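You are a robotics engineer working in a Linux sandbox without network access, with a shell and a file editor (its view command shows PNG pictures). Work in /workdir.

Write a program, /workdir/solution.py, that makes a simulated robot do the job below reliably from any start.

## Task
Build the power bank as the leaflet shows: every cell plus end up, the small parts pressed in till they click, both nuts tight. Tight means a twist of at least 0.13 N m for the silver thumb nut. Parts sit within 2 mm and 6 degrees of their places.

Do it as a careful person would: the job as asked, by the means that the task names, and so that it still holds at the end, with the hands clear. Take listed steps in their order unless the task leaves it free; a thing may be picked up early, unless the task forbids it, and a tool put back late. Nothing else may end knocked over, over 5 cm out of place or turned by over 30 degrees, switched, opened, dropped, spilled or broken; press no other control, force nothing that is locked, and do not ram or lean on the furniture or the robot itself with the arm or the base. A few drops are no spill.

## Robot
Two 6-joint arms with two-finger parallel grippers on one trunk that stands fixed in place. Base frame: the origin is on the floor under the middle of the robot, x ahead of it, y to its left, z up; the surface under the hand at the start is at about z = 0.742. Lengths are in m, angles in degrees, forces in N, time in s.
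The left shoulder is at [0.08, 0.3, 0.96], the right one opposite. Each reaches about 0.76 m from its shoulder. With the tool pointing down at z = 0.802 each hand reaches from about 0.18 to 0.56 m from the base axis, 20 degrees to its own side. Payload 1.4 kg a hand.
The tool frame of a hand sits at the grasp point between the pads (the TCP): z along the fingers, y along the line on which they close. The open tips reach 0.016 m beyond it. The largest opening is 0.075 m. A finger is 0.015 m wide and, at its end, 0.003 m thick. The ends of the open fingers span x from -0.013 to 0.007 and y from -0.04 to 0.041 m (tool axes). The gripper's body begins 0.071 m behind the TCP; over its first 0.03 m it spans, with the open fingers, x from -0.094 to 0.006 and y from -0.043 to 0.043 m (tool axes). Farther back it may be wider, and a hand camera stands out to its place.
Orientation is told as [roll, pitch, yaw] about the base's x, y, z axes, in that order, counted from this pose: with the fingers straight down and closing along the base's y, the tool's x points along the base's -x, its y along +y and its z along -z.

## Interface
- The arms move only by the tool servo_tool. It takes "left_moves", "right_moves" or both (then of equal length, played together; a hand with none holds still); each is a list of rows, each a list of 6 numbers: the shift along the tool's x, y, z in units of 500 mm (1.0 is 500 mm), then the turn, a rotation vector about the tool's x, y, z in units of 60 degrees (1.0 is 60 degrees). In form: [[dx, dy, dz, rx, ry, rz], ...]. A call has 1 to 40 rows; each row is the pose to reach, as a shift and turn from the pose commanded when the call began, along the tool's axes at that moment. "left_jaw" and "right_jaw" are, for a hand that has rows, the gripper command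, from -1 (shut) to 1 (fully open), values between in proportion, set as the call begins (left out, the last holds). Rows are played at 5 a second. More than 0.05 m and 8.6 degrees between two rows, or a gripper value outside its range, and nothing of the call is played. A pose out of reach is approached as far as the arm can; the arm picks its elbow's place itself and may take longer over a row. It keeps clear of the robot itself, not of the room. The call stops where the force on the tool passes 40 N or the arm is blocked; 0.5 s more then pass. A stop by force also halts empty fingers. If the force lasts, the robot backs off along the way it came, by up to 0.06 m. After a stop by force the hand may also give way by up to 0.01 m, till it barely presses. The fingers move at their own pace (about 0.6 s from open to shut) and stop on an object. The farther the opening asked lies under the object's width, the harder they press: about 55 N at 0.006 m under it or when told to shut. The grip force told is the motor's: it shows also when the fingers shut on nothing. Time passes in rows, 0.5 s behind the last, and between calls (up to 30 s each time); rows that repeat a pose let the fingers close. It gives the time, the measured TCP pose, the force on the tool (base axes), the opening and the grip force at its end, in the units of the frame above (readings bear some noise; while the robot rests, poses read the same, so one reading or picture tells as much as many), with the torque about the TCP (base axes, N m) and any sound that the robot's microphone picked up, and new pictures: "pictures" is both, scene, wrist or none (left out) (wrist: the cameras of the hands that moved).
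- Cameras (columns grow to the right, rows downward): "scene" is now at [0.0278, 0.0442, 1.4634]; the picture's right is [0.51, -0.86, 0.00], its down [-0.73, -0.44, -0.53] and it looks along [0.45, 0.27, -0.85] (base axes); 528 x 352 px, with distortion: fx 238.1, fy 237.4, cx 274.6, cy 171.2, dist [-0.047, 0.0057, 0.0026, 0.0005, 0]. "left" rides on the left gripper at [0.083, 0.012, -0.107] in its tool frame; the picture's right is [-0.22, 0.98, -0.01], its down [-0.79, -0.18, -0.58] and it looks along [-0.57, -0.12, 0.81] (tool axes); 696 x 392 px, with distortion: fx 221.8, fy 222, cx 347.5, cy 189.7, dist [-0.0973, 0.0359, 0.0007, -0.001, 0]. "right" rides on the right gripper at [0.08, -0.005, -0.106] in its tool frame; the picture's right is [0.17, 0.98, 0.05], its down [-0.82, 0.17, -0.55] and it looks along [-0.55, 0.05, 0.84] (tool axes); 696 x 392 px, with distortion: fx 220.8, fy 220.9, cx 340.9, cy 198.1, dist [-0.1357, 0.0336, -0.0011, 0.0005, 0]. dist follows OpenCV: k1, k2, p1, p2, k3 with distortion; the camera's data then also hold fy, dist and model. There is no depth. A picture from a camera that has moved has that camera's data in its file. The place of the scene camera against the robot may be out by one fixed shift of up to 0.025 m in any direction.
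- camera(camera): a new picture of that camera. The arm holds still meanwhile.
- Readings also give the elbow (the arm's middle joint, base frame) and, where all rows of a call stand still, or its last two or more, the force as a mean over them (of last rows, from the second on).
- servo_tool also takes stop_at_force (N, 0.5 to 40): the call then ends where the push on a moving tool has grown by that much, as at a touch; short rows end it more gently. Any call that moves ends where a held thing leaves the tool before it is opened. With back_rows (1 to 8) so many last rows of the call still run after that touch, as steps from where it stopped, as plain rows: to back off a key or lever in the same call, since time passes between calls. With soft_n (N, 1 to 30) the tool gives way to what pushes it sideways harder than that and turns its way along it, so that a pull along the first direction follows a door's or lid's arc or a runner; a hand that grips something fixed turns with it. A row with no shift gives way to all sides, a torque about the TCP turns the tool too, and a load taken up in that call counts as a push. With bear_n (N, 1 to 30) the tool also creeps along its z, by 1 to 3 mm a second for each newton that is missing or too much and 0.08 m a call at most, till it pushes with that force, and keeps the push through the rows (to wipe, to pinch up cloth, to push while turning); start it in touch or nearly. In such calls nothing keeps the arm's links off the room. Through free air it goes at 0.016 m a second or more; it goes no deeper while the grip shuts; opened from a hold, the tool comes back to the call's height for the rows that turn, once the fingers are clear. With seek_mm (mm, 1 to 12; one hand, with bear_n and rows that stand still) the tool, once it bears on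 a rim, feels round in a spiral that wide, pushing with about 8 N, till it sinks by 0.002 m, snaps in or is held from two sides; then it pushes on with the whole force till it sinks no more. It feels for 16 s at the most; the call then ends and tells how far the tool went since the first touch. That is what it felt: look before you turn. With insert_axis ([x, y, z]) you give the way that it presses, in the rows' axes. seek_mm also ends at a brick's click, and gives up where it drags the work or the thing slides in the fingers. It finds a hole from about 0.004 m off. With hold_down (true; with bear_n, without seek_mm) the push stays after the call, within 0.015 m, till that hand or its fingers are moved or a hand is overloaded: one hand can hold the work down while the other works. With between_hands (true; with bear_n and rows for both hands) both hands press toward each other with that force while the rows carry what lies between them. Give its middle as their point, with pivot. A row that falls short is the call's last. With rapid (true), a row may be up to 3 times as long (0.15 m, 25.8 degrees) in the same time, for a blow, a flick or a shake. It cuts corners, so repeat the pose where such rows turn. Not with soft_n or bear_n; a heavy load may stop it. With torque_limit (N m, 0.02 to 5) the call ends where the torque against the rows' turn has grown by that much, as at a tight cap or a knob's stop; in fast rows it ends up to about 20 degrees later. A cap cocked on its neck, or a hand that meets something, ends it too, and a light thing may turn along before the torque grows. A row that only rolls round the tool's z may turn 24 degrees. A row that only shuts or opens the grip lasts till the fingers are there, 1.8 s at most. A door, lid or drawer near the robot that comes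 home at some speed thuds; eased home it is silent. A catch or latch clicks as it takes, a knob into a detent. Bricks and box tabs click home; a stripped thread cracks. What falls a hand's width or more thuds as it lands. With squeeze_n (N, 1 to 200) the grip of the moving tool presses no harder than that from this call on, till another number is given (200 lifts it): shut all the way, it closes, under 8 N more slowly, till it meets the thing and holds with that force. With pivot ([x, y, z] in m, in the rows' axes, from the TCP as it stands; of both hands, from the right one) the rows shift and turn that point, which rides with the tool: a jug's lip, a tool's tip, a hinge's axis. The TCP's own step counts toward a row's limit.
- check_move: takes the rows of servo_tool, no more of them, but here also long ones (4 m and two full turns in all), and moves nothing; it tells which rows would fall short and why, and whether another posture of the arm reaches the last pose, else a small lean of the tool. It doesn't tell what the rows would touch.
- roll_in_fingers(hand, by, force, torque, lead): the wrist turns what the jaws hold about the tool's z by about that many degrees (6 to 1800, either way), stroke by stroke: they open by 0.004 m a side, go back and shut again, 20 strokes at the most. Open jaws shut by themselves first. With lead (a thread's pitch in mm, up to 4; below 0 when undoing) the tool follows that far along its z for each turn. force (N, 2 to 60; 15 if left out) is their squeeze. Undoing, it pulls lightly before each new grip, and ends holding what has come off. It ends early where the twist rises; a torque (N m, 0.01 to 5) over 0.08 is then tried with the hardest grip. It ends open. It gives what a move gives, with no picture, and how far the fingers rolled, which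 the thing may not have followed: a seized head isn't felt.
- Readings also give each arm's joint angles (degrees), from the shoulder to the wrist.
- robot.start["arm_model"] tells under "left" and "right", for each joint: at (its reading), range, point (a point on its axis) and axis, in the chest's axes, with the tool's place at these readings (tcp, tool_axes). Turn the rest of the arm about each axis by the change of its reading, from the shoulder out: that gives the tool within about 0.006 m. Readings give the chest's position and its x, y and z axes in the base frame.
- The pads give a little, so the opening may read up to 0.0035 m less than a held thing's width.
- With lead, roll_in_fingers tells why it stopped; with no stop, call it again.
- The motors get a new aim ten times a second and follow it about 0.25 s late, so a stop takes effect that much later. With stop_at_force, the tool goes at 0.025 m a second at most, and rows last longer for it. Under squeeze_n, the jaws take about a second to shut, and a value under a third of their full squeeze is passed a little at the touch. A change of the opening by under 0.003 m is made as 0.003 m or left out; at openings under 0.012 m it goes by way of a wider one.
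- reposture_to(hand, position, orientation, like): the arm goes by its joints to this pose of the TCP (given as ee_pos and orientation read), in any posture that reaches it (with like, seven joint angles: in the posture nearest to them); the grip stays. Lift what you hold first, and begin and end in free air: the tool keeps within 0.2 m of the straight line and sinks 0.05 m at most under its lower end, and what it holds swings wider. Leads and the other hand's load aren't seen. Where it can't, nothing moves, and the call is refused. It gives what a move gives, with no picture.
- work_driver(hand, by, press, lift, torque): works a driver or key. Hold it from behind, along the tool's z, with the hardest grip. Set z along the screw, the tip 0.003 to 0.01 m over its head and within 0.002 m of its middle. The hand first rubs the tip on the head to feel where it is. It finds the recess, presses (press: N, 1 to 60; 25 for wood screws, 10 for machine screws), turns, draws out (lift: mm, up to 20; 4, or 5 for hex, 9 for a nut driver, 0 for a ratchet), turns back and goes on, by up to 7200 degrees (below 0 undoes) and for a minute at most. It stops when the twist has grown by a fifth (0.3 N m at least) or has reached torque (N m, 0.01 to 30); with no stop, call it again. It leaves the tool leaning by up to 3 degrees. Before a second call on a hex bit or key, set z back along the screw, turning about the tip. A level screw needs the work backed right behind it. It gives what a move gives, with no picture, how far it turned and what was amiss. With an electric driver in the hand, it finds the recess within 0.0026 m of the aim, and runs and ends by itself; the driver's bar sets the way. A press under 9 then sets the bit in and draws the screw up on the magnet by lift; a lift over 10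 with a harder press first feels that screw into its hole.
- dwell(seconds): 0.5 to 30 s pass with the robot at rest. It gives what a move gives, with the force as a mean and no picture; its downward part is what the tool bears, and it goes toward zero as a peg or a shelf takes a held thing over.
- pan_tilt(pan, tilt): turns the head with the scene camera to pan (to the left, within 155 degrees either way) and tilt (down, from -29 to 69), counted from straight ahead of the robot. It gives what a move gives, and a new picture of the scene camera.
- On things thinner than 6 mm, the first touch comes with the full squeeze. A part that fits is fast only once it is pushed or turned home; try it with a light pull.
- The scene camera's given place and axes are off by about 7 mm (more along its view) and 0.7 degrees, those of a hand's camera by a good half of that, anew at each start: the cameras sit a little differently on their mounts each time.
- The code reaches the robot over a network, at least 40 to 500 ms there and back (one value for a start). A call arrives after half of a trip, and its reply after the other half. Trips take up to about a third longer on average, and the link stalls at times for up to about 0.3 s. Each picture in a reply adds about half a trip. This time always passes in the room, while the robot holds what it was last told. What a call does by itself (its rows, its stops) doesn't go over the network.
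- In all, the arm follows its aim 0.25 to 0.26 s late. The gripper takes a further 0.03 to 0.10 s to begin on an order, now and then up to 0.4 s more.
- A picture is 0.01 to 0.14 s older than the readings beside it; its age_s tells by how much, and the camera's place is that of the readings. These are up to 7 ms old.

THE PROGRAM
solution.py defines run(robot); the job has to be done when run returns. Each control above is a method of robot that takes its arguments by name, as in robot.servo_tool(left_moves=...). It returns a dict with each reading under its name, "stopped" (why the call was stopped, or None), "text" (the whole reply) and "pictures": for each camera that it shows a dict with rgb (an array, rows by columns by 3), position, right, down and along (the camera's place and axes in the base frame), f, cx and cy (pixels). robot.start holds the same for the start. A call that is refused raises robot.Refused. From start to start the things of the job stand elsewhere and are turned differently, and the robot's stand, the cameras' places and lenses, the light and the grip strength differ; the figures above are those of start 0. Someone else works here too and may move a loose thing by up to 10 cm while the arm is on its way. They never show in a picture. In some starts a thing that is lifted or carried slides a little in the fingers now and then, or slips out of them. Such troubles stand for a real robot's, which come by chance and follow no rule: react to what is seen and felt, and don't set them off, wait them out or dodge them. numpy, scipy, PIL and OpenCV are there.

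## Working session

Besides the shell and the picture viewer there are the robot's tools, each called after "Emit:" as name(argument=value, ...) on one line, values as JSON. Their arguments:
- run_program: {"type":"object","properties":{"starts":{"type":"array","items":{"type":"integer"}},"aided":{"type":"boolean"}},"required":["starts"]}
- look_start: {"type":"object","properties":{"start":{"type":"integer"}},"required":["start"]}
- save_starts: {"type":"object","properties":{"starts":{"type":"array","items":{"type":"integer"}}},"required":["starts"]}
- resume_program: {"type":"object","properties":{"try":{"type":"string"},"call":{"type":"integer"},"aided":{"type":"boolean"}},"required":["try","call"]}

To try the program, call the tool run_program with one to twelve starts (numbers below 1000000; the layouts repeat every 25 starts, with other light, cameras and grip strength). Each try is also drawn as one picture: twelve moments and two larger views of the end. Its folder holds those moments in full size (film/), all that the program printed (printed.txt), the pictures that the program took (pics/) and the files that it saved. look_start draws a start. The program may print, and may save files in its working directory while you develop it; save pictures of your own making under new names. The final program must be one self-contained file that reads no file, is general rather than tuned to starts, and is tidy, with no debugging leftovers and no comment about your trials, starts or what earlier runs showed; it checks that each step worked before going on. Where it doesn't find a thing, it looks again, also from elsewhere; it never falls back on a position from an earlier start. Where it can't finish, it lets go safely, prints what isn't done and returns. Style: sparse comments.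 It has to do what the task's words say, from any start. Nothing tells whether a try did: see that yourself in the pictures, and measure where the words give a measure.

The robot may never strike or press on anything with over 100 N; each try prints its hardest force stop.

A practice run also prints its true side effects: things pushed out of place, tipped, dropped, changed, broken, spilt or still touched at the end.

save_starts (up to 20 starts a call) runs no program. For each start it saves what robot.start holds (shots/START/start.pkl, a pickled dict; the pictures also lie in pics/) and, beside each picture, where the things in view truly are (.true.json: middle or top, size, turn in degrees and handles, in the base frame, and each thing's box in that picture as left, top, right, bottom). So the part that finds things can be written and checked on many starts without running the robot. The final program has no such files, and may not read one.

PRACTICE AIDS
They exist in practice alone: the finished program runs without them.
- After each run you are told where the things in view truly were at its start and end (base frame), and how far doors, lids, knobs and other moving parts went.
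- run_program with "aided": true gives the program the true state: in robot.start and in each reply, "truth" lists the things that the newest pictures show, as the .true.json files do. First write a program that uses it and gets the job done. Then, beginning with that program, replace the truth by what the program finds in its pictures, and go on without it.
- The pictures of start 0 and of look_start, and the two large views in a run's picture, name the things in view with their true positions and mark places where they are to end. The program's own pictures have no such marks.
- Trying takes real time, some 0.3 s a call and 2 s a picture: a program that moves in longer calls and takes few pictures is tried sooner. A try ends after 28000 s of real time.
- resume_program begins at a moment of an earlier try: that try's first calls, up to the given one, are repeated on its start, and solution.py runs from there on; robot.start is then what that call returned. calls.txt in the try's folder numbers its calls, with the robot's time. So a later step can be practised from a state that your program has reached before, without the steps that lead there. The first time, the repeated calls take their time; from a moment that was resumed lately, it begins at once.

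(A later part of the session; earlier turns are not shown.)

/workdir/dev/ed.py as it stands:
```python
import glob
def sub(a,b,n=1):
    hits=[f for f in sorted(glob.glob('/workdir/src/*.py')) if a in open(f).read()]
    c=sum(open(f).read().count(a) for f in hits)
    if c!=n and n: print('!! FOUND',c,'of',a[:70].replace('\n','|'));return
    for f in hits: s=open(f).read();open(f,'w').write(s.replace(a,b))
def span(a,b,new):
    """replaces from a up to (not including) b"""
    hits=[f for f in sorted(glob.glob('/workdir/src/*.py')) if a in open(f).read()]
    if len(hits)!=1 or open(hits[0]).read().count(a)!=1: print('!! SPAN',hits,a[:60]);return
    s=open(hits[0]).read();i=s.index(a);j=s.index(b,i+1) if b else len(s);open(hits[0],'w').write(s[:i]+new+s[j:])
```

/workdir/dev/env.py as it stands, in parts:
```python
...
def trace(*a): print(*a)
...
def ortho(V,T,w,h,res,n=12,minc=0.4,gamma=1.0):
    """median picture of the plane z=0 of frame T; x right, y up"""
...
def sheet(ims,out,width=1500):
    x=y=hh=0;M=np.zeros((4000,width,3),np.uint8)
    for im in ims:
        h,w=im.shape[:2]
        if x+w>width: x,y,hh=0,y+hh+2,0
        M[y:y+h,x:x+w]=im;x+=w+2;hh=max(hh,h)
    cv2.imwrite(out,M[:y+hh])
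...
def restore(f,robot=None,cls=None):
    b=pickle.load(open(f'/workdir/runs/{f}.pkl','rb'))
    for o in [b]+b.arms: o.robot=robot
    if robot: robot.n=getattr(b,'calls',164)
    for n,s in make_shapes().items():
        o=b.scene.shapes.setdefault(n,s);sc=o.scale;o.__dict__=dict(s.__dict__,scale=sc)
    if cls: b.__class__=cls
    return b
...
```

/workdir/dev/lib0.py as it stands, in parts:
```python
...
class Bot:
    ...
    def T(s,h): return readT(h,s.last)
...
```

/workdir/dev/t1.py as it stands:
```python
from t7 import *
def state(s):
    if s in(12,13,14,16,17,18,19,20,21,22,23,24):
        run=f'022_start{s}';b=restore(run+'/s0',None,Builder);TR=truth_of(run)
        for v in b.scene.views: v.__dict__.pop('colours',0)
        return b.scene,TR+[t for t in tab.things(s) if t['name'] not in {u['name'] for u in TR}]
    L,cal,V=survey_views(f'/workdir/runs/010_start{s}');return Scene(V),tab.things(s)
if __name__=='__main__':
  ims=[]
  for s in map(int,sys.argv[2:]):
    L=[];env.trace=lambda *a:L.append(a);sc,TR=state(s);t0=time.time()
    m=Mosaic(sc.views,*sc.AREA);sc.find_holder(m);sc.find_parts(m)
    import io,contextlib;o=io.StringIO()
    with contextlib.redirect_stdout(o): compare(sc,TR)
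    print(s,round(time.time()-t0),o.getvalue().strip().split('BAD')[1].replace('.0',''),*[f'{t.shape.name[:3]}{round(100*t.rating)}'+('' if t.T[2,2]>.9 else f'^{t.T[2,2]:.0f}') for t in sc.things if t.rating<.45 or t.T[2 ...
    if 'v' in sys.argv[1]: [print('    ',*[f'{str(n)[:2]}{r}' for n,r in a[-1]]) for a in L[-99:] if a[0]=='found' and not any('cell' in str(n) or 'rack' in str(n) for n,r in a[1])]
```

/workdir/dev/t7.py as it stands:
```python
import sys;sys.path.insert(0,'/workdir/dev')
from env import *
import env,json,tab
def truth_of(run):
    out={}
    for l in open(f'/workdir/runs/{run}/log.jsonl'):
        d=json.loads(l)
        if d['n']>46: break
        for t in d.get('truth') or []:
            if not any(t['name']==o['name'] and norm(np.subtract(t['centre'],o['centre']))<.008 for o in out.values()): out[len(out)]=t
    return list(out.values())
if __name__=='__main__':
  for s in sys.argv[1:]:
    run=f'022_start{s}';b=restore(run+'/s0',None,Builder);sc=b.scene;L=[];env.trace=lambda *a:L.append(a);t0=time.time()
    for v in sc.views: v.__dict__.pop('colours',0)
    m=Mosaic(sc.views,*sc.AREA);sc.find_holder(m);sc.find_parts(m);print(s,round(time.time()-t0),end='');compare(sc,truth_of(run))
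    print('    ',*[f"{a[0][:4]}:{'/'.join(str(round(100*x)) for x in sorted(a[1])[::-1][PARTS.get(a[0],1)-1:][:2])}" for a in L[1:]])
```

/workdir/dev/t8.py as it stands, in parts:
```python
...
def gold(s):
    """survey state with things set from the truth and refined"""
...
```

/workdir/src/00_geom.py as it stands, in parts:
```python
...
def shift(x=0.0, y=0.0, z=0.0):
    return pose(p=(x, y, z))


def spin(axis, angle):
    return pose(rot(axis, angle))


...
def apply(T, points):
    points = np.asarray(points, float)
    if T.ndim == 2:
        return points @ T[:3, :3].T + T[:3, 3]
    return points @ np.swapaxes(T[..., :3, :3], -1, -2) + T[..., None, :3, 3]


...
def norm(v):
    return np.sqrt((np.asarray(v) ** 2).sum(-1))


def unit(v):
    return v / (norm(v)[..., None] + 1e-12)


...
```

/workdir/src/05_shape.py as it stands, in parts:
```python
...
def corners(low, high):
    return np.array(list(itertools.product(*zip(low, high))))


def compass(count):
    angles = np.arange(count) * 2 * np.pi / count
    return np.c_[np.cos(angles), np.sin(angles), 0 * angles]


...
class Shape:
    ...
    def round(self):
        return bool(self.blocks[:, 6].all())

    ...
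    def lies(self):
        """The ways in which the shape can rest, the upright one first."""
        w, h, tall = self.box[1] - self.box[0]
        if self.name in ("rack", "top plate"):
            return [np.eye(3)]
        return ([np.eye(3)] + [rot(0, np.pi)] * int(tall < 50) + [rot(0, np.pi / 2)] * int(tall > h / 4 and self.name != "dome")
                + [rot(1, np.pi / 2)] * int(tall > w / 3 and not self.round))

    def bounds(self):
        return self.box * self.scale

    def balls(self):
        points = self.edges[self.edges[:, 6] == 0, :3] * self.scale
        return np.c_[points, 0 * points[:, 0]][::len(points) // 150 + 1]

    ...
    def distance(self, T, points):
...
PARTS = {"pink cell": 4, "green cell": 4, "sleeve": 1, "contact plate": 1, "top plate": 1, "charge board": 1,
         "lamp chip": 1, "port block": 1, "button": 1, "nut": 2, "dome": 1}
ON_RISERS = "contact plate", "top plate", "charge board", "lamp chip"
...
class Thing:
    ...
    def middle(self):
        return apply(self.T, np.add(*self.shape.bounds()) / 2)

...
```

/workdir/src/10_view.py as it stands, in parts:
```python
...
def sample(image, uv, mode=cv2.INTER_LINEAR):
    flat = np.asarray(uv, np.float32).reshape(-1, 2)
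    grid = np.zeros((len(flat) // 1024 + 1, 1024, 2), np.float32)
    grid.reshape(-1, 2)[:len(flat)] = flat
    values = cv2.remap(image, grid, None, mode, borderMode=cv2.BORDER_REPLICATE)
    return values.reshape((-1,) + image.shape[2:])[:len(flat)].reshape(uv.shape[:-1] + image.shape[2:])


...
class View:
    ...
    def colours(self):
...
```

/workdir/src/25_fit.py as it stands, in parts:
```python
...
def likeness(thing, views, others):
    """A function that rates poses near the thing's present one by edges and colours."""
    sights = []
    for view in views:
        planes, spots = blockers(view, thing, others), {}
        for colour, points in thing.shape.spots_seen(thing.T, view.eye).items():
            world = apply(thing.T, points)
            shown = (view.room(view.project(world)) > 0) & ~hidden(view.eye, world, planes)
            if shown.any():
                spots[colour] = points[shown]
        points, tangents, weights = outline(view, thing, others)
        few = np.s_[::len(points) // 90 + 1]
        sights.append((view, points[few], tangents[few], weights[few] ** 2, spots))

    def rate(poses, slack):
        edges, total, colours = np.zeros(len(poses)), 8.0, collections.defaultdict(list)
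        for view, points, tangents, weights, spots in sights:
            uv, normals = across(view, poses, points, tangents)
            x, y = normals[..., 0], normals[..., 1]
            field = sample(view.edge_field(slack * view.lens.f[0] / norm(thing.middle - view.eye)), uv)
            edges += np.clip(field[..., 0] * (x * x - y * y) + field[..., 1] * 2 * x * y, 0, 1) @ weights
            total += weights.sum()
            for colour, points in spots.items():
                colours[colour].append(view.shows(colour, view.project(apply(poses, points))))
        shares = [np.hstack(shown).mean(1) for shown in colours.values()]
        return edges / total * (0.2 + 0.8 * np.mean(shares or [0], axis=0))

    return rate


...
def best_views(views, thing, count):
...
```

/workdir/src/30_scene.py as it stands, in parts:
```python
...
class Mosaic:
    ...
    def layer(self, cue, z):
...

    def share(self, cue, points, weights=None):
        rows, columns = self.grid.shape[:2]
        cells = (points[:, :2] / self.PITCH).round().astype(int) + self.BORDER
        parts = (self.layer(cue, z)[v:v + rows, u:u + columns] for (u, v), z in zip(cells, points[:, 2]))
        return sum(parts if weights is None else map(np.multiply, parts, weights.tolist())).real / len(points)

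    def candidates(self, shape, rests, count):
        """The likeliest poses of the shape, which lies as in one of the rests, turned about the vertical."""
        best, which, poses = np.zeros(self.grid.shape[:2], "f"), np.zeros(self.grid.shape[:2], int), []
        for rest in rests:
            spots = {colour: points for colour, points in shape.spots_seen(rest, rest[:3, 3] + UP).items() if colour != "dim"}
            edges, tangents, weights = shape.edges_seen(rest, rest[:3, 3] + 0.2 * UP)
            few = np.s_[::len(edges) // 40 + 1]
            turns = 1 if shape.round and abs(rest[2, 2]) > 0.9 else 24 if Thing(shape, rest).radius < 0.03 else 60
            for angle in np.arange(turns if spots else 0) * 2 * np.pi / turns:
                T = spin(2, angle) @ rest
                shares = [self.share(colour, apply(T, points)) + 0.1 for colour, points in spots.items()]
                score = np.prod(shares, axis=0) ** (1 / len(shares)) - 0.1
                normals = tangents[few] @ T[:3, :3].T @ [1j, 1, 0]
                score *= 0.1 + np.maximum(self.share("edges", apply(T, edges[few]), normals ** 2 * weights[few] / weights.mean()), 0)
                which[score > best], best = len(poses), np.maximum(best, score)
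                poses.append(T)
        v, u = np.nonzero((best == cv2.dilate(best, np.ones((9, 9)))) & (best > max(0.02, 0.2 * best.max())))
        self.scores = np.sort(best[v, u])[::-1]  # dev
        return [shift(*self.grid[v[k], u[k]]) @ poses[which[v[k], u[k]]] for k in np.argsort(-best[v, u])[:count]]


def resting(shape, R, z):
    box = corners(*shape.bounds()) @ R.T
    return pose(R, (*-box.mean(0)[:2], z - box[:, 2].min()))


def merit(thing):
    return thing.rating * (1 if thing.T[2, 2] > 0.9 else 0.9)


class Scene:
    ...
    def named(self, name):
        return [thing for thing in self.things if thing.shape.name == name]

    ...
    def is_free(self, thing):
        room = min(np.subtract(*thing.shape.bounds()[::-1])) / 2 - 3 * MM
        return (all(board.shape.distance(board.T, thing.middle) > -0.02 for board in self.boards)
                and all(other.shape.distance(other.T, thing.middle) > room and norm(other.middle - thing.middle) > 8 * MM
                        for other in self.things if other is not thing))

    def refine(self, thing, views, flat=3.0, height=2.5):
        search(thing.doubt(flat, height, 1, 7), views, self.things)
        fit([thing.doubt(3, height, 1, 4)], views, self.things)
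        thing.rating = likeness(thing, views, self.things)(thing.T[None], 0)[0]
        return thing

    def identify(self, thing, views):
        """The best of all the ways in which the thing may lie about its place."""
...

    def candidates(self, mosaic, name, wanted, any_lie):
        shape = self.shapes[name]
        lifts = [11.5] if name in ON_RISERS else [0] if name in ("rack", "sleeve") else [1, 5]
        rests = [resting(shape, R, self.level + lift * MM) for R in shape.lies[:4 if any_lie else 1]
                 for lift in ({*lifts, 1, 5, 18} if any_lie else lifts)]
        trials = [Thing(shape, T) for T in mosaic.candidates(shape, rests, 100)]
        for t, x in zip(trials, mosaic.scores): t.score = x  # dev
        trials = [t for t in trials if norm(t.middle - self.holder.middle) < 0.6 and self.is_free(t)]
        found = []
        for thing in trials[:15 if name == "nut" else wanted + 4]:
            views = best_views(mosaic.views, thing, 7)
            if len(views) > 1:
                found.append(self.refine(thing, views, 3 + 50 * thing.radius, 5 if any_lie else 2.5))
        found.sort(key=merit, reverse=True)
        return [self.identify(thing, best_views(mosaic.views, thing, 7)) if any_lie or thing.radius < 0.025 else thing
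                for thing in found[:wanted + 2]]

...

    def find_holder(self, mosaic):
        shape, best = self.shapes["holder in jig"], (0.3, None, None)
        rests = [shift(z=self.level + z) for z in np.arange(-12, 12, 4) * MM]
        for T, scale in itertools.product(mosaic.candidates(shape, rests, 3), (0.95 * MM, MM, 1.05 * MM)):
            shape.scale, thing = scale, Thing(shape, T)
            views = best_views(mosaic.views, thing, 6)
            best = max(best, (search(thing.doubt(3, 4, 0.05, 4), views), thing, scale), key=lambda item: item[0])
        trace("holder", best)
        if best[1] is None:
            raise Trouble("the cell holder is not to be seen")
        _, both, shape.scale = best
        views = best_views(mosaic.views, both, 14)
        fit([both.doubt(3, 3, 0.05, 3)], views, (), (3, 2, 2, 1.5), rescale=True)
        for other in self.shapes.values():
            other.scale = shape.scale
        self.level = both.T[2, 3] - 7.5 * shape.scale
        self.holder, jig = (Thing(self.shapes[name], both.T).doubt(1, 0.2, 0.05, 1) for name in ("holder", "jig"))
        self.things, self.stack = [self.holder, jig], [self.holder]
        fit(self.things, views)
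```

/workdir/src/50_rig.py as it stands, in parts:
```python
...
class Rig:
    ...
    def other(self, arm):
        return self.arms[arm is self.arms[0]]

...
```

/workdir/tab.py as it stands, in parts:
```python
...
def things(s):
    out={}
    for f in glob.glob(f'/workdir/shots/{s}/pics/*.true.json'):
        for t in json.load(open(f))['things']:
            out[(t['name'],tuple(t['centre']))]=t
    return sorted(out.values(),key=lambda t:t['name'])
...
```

View /workdir/v/a.png

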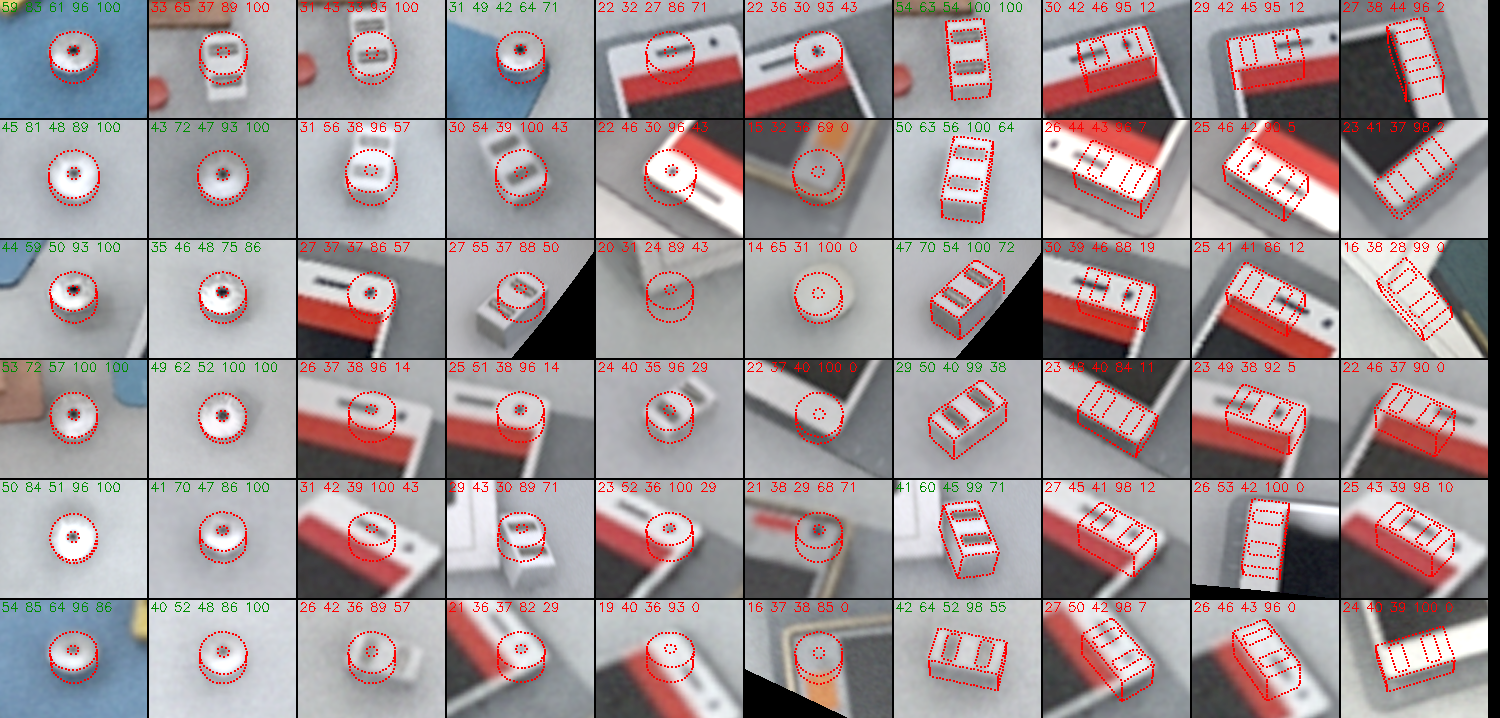

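```bash
cd /workdir && cat > /tmp/e.py <<'E'
import sys;sys.path.insert(0,'/workdir/dev')
from ed import *
span('        shares = [np.hstack(shown).mean(1)','    return rate','''        shares = [(shown.sum(1) + 1) / (shown.shape[1] + 1.3) for shown in map(np.hstack, colours.values())] or [0]
        return edges / total * (0.2 + 0.8 * np.prod(shares, axis=0) ** (1 / len(shares)))

''')
span('    def candidates(self, mosaic, name, wanted, any_lie):','    def find_holder(','''    def open_share(self, thing, mosaic):
        """How much of what lies around the thing is table, mat, wood or something known."""
        ring = apply(thing.T, corners(*thing.shape.bounds()))
        ring = (ring + np.roll(ring, 2, axis=0)) / 2 if thing.shape.round else ring
        ways = compass(12)
        ring = (*thing.middle[:2], ring[:, 2].min()) + ways * (((ring - thing.middle) @ ways.T).max(0) + 8 * MM)[:, None]
        known = np.min([other.shape.distance(other.T, ring) for other in self.things], axis=0) < 6 * MM
        return np.minimum(known + sum(mosaic.at(colour, ring) for colour in ("table", "mat", "wood")) / 0.7, 1).mean()

    def candidates(self, mosaic, name, wanted, any_lie):
        shape = self.shapes[name]
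        lifts = [11.5] if name in ON_RISERS else [0] if name in ("rack", "sleeve") else [1, 5]
        rests = [resting(shape, R, self.level + lift * MM) for R in shape.lies[:4 if any_lie else 1]
                 for lift in ({*lifts, 1, 5, 18} if any_lie else lifts)]
        trials = [Thing(shape, T) for T in mosaic.candidates(shape, rests, 100)]
        found = []
        for thing in [t for t in trials if norm(t.middle - self.holder.middle) < 0.65 and self.is_free(t)][:wanted + 7]:
            views = best_views(mosaic.views, thing, 7)
            if len(views) > 1:
                self.refine(thing, views, 3 + 50 * thing.radius, 4 if any_lie else 2.5)
                found.append((thing, min(self.open_share(thing, mosaic) + 0.15, 1)))
        found.sort(key=lambda item: -merit(item[0]) * item[1])
        for thing, trust in found[:wanted + 1]:
            if any_lie or thing.radius < 0.025:
                thing = self.identify(thing, best_views(mosaic.views, thing, 7))
            thing.rating *= trust
            yield thing

    def missing(self):
        return {name: count - len(self.named(name)) for name, count in {"rack": 1, **PARTS}.items() if count > len(self.named(name))}

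    def find_parts(self, mosaic, any_lie=False):
        """Adds the missing things that the mosaic's views show, and returns them."""
        known = len(self.things)
        for name, wanted in self.missing().items():
            found = sorted(self.candidates(mosaic, name, wanted, any_lie), key=merit, reverse=True)
            trace("found", [(t, round(100 * merit(t))) for t in found])
            for thing in found:
                if merit(thing) > 0.25 and name in self.missing() and self.is_free(thing):
                    self.things.append(thing)
        return self.things[known:]

''')
sub('''"lamp chip": 1, "port block": 1, "button": 1, "nut": 2, "dome": 1}''','''"lamp chip": 1, "button": 1, "dome": 1, "port block": 1, "nut": 2}''')
sub('''    def share(self, cue, points, weights=None):''','''    def at(self, cue, points):
        return sample(self.layer(cue, points[0, 2]), (points[:, :2] - self.grid[0, 0]) / self.PITCH + self.BORDER)

    def share(self, cue, points, weights=None):''')
sub('''        self.scores = np.sort(best[v, u])[::-1]  # dev
''','')
sub('''        ring = apply(thing.T, corners(*thing.shape.bounds()))
        ring = (ring + np.roll(ring, 2, axis=0)) / 2 if thing.shape.round else ring
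        ways = compass(12)
''','''        ring, ways = apply(thing.T, thing.shape.balls()[:, :3]), compass(12)
''')
E
python /tmp/e.py; sed -i "s/sc.find_parts(m)$/sc.find_parts(m);sc.find_parts(m,True)/; s/if 'v' in sys.argv\[1\]: .*/if 'v' in sys.argv[1]: print('    ',*[f'{str(n)[:2]}{r}' for a in L[-999:] if a[0]=='found' for n,r in a[-1][-2:]])/" dev/t1.py; (python dev/t1.py v 12 16 17 0 3 22 1 2 4 5 7 8 > /tmp/a & python dev/t1.py v 19 21 6 9 18 14 10 11 13 20 23 24 > /tmp/b; wait); cat /tmp/a /tmp/b
```

```text
Still running in the background as job /tmp/bash_jobs.1000/6eef810c836f (pid 6507).
```

```bash
cat /tmp/a /tmp/b | sed -E 's/ (ra|sl|co|to)[0-9]+//g'; tail -3 /tmp/bash_jobs.1000/6eef810c836f/stderr
```

```text
12 41  [] missing [] sle42 cha35 nut31 [-0.1 -0.1]
     pi53 pi30 gr61 gr60 ch35 ch21 la47 la27 bu59 bu13 do78 do32 po54 po22 nu31 nu21
16 43  [] missing [] rac36 cha41 nut42 nut36 [-0.2  0.1]
     pi46 pi27 gr61 gr48 ch41 ch10 la55 la38 bu60 bu44 do72 do28 po47 po20 nu36 nu18
17 45  [] missing [] cha41 por42^-1 [0.1 0. ]
     pi46 pi24 gr60 gr56 ch41 ch20 la59 la24 bu47 bu7 do69 do31 po38 po32 nu48 nu16
0 46  [] missing [] cha42 por41 nut44 [-0.1 -0. ]
     pi53 pi22 gr59 gr4 ch42 ch17 la69 la35 bu67 bu12 do80 do26 po41 po22 nu44 nu18
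3 49  [] missing [] cha36 nut43 pin38^0 [-0.   0.2]
     pi24 pi21 gr61 gr58 ch36 ch18 la68 la22 bu51 bu7 do80 do27 po63 po23 nu43 nu17 pi62 pi34
22 43  [] missing [] cha44 nut44 [-0.   0.1]
     pi50 pi25 gr66 gr60 ch44 ch17 la59 la45 bu68 bu14 do80 do34 po61 po46 nu44 nu12
1 42  [] missing [] cha39 [0. 0.]
     pi51 pi51 gr60 gr25 ch39 ch17 la53 la13 bu65 bu20 do66 do31 po56 po23 nu50 nu19 pi52 pi51
2 39  [] missing [] rac44 [-0.  -0.1]
     pi61 pi54 gr65 gr63 ch46 ch19 la67 bu59 bu14 do81 do36 po54 po30 nu48 nu24
4 39  [] missing [] cha42 lam45 nut45 [-0.1  0. ]
     pi57 pi26 gr65 gr62 ch42 ch17 la45 la37 bu51 bu9 do81 do35 po45 po39 nu45 nu19
5 38  [] missing [] rac43 cha36 [0.  0.2]
     pi54 pi28 gr59 gr58 ch36 ch16 la46 la11 bu54 bu16 do79 do37 po53 po23 nu45 nu18
7 40  [] missing [] cha36 nut43 [0. 0.]
     pi62 pi21 gr65 gr61 ch36 ch14 la67 la40 bu69 bu9 do78 do35 po56 po27 nu43 nu20
8 35  [] missing [] rac44 gre44 cha38 [-0.1  0.1]
     pi61 pi24 gr62 gr44 ch38 ch16 la64 bu61 bu12 do79 do32 po50 po26 nu46 nu20
19 45  [] missing [] pin45 sle42 cha31 por40 nut40 [-0.1  0. ]
     pi45 pi25 gr57 gr45 ch31 ch17 la60 la36 bu65 bu15 do82 do41 po40 po36 nu40 nu21
21 41  [] missing [] cha35 [ 0. -0.]
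     pi49 pi27 gr66 gr54 ch35 ch31 la57 bu71 do78 do27 po54 po29 nu51 nu10
6 45  [] missing [] rac44 con43 cha39 lam38^-1 nut45 nut32^-1 [-0.1  0.1]
     pi47 pi32 gr62 gr58 ch39 ch15 la34 la22 bu60 bu5 do76 do28 po50 po23 nu29 nu13
9 45  [] missing [] rac39 cha37 but39 nut45 [-0.1 -0.2]
     pi56 pi30 gr58 gr53 ch37 ch20 la65 la19 bu39 bu15 do49 do38 po54 po30 nu45 nu18
18 43  [] missing [] rac44 pin44 pin41 cha36 por41 nut41 [-0.1 -0.1]
     pi41 pi37 gr46 gr43 ch36 ch17 la63 la21 bu63 do71 do33 po41 po27 nu41 nu18
14 40  [] missing [] sle43 cha35 nut45 nut43 [-0.3  0.2]
     pi51 pi23 gr64 gr64 ch35 ch15 la69 bu56 bu20 do82 do31 po49 po33 nu43 nu23
10 39  [] missing [] cha33 nut44 [-0.1 -0. ]
     pi53 pi51 gr55 gr54 ch33 ch11 la48 la16 bu63 bu6 do66 do37 po60 po24 nu44 nu12
11 41  [] missing [] cha38 nut41 [-0.  0.]
     pi52 pi28 gr63 gr60 ch38 ch15 la64 la36 bu71 bu12 do76 do33 po58 po24 nu41 nu21
13 39  [] missing [] rac38 pin44 pin41 gre43 sle35 cha37 [-0.1  0. ]
     pi41 pi21 gr48 gr43 ch37 ch17 la66 bu57 bu7 do70 do30 po51 po18 nu51 nu18
20 36  [('green cell', [1, 4, 1]), ('sleeve', [-0, 4, 0])] missing [] gre43 cha40 nut44 [-0.1 -0. ]
     pi55 pi23 gr47 gr43 ch40 ch13 la60 bu54 do78 do35 po56 po27 nu44 nu21
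23 44  [] missing [] cha39 nut41 [ 0. -0.]
     pi54 pi51 gr69 gr61 ch39 ch13 la49 la40 bu69 bu8 do75 do29 po61 po23 nu19 nu18 nu41 nu19
24 40  [] missing [] cha40 [ 0.  -0.2]
     pi57 pi30 gr53 gr50 ch40 ch17 la57 la44 bu66 bu14 do84 do35 po56 po26 nu56 nu22
```

```bash
cd /workdir && cat > dev/t10.py <<'E'
from t1 import *
env.trace=lambda *a:0
for s in map(int,sys.argv[1:]):
    sc,TR=state(s) if s!=15 else (restore('016_start15/s1').scene,0)
    B=max(sc.boards,key=lambda b:b.T[1,3]);T=B.T@shift(B.shape.blocks[0,0]*MM);T=T@shift(0,(sc.level-T[2,3])/T[2,1]+.135)
    im=ortho(sc.views,T,.42,.27,.0006,3,.3);cv2.putText(im,str(s),(5,40),0,1.5,(0,0,255),3);cv2.imwrite(f'/tmp/leaf{s}.png',im)
    print(s,len(sc.boards),round(2*B.shape.blocks[0,3]),round(np.arccos(T[2,2])/DEG),end='; ')
E
ls runs/016_start15/*.pkl; (python dev/t10.py 0 1 2 3 4 5 12 13 14 16 17 18 & python dev/t10.py 6 7 8 9 10 11 19 20 21 22 23 24 15; wait); rm -f v/a.png; python - <<'E'
import sys;sys.path.insert(0,'/workdir/dev')
from env import *
sheet([cv2.resize(cv2.imread(f'/tmp/leaf{s}.png'),(298,192),interpolation=cv2.INTER_AREA) for s in range(25) if os.path.exists(f'/tmp/leaf{s}.png')],'/workdir/v/a.png')
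E
```

```text
runs/016_start15/s0.pkl
runs/016_start15/s1.pkl
0 2 391 60; 1 2 408 60; 2 1 464 60; 3 2 442 60; 4 1 453 60; 5 1 454 60; 12 2 432 60; 13 2 478 60; 14 1 442 60; 16 1 451 60; 17 1 429 60; 18 2 431 60; 6 1 377 60; 7 1 441 60; 8 1 463 60; 9 1 459 60; 10 2 440 60; 11 1 436 60; 19 2 475 60; 20 2 451 60; 21 2 428 60; 22 2 482 60; 23 2 472 60; 24 2 458 60; 15 1 424 60; /workdir/dev/env.py:41: RuntimeWarning: Mean of empty slice
  return (255*np.clip(np.nan_to_num(np.nanmean(S,0))/255,0,1)**gamma).astype(np.uint8)[...,::-1].copy()
/workdir/dev/env.py:41: RuntimeWarning: Mean of empty slice
  return (255*np.clip(np.nan_to_num(np.nanmean(S,0))/255,0,1)**gamma).astype(np.uint8)[...,::-1].copy()
```

View /workdir/v/a.png

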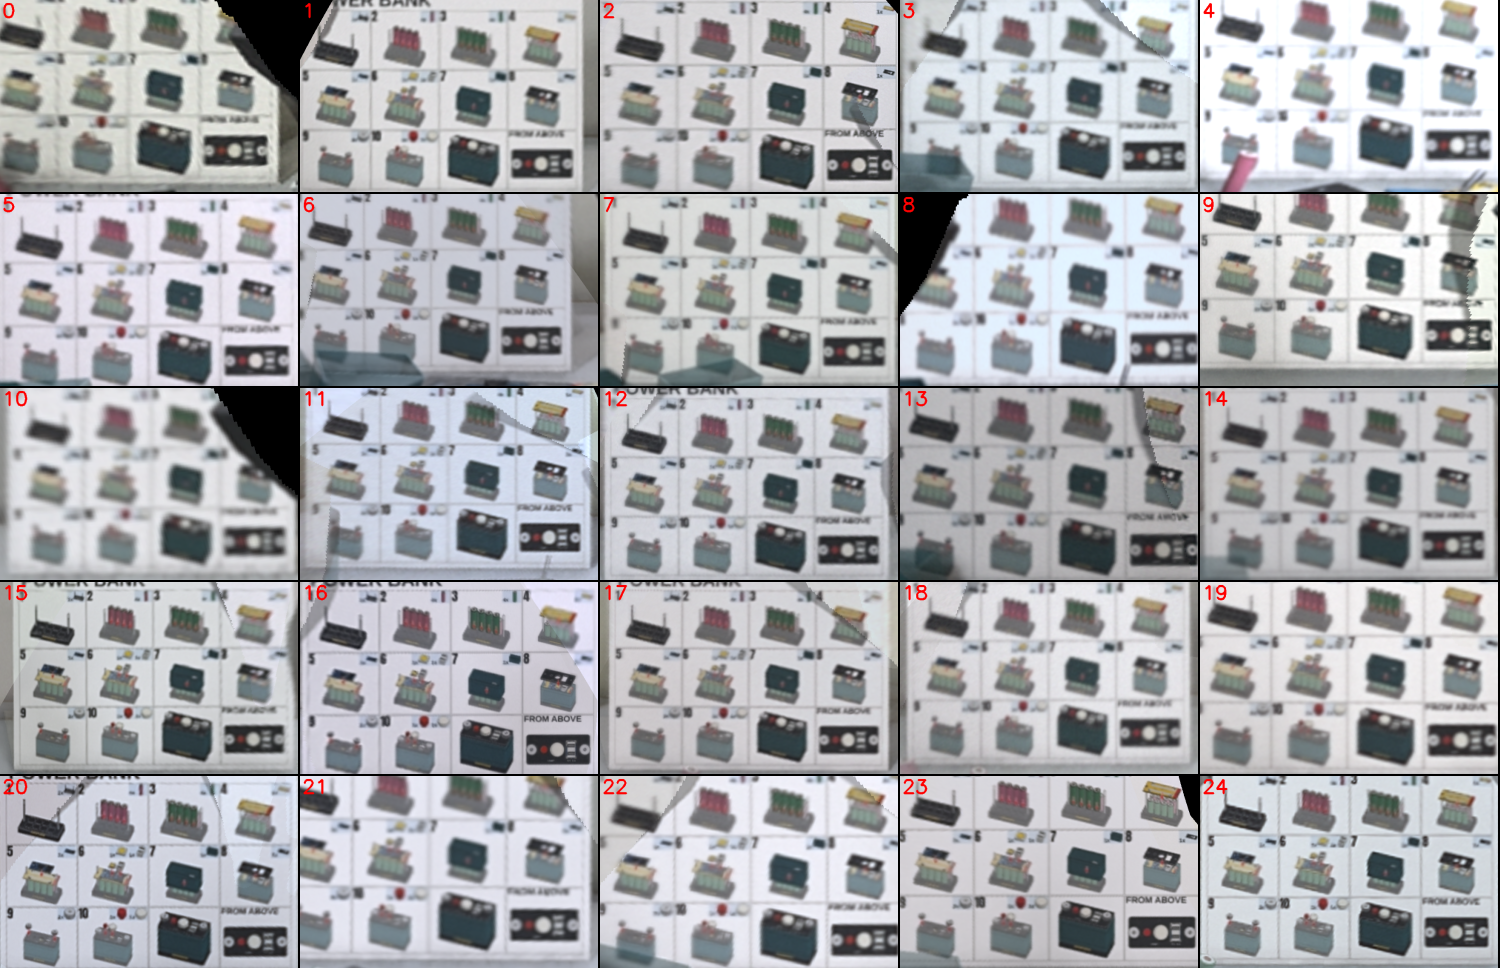

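```bash
cd /workdir && cat > dev/t10.py <<'E'
from t8 import *
ims=[cv2.resize(cv2.imread(f'/tmp/leaf{s}.png')[150:440,300:690],None,fx=1.3,fy=1.3,interpolation=cv2.INTER_CUBIC) for s in(20,23)]
b=restore('042_start8/dom');t=b.scene.named('sleeve')[0]
for s in(17,19,14,13,23,24):
    sc=gold(s).scene;t=sc.named('sleeve')[0]
    for k in(0,1):
        T=t.T@spin(2,k*np.pi)@shift(0,-27*t.shape.scale,.035)@spin(0,np.pi/2)
        if max(unit(v.eye-T[:3,3])@T[:3,2] for v in sc.views)>.25:
            im=ortho(sc.views,T,.122,.075,.0005,2,.25,.55);cv2.putText(im,f'{s} {k}',(3,14),0,.5,(0,0,255));ims.append(im)
sheet(ims,'/workdir/v/a.png')
E
rm -f v/a.png; python dev/t10.py 2>/dev/null
```

```text
(no output)
```

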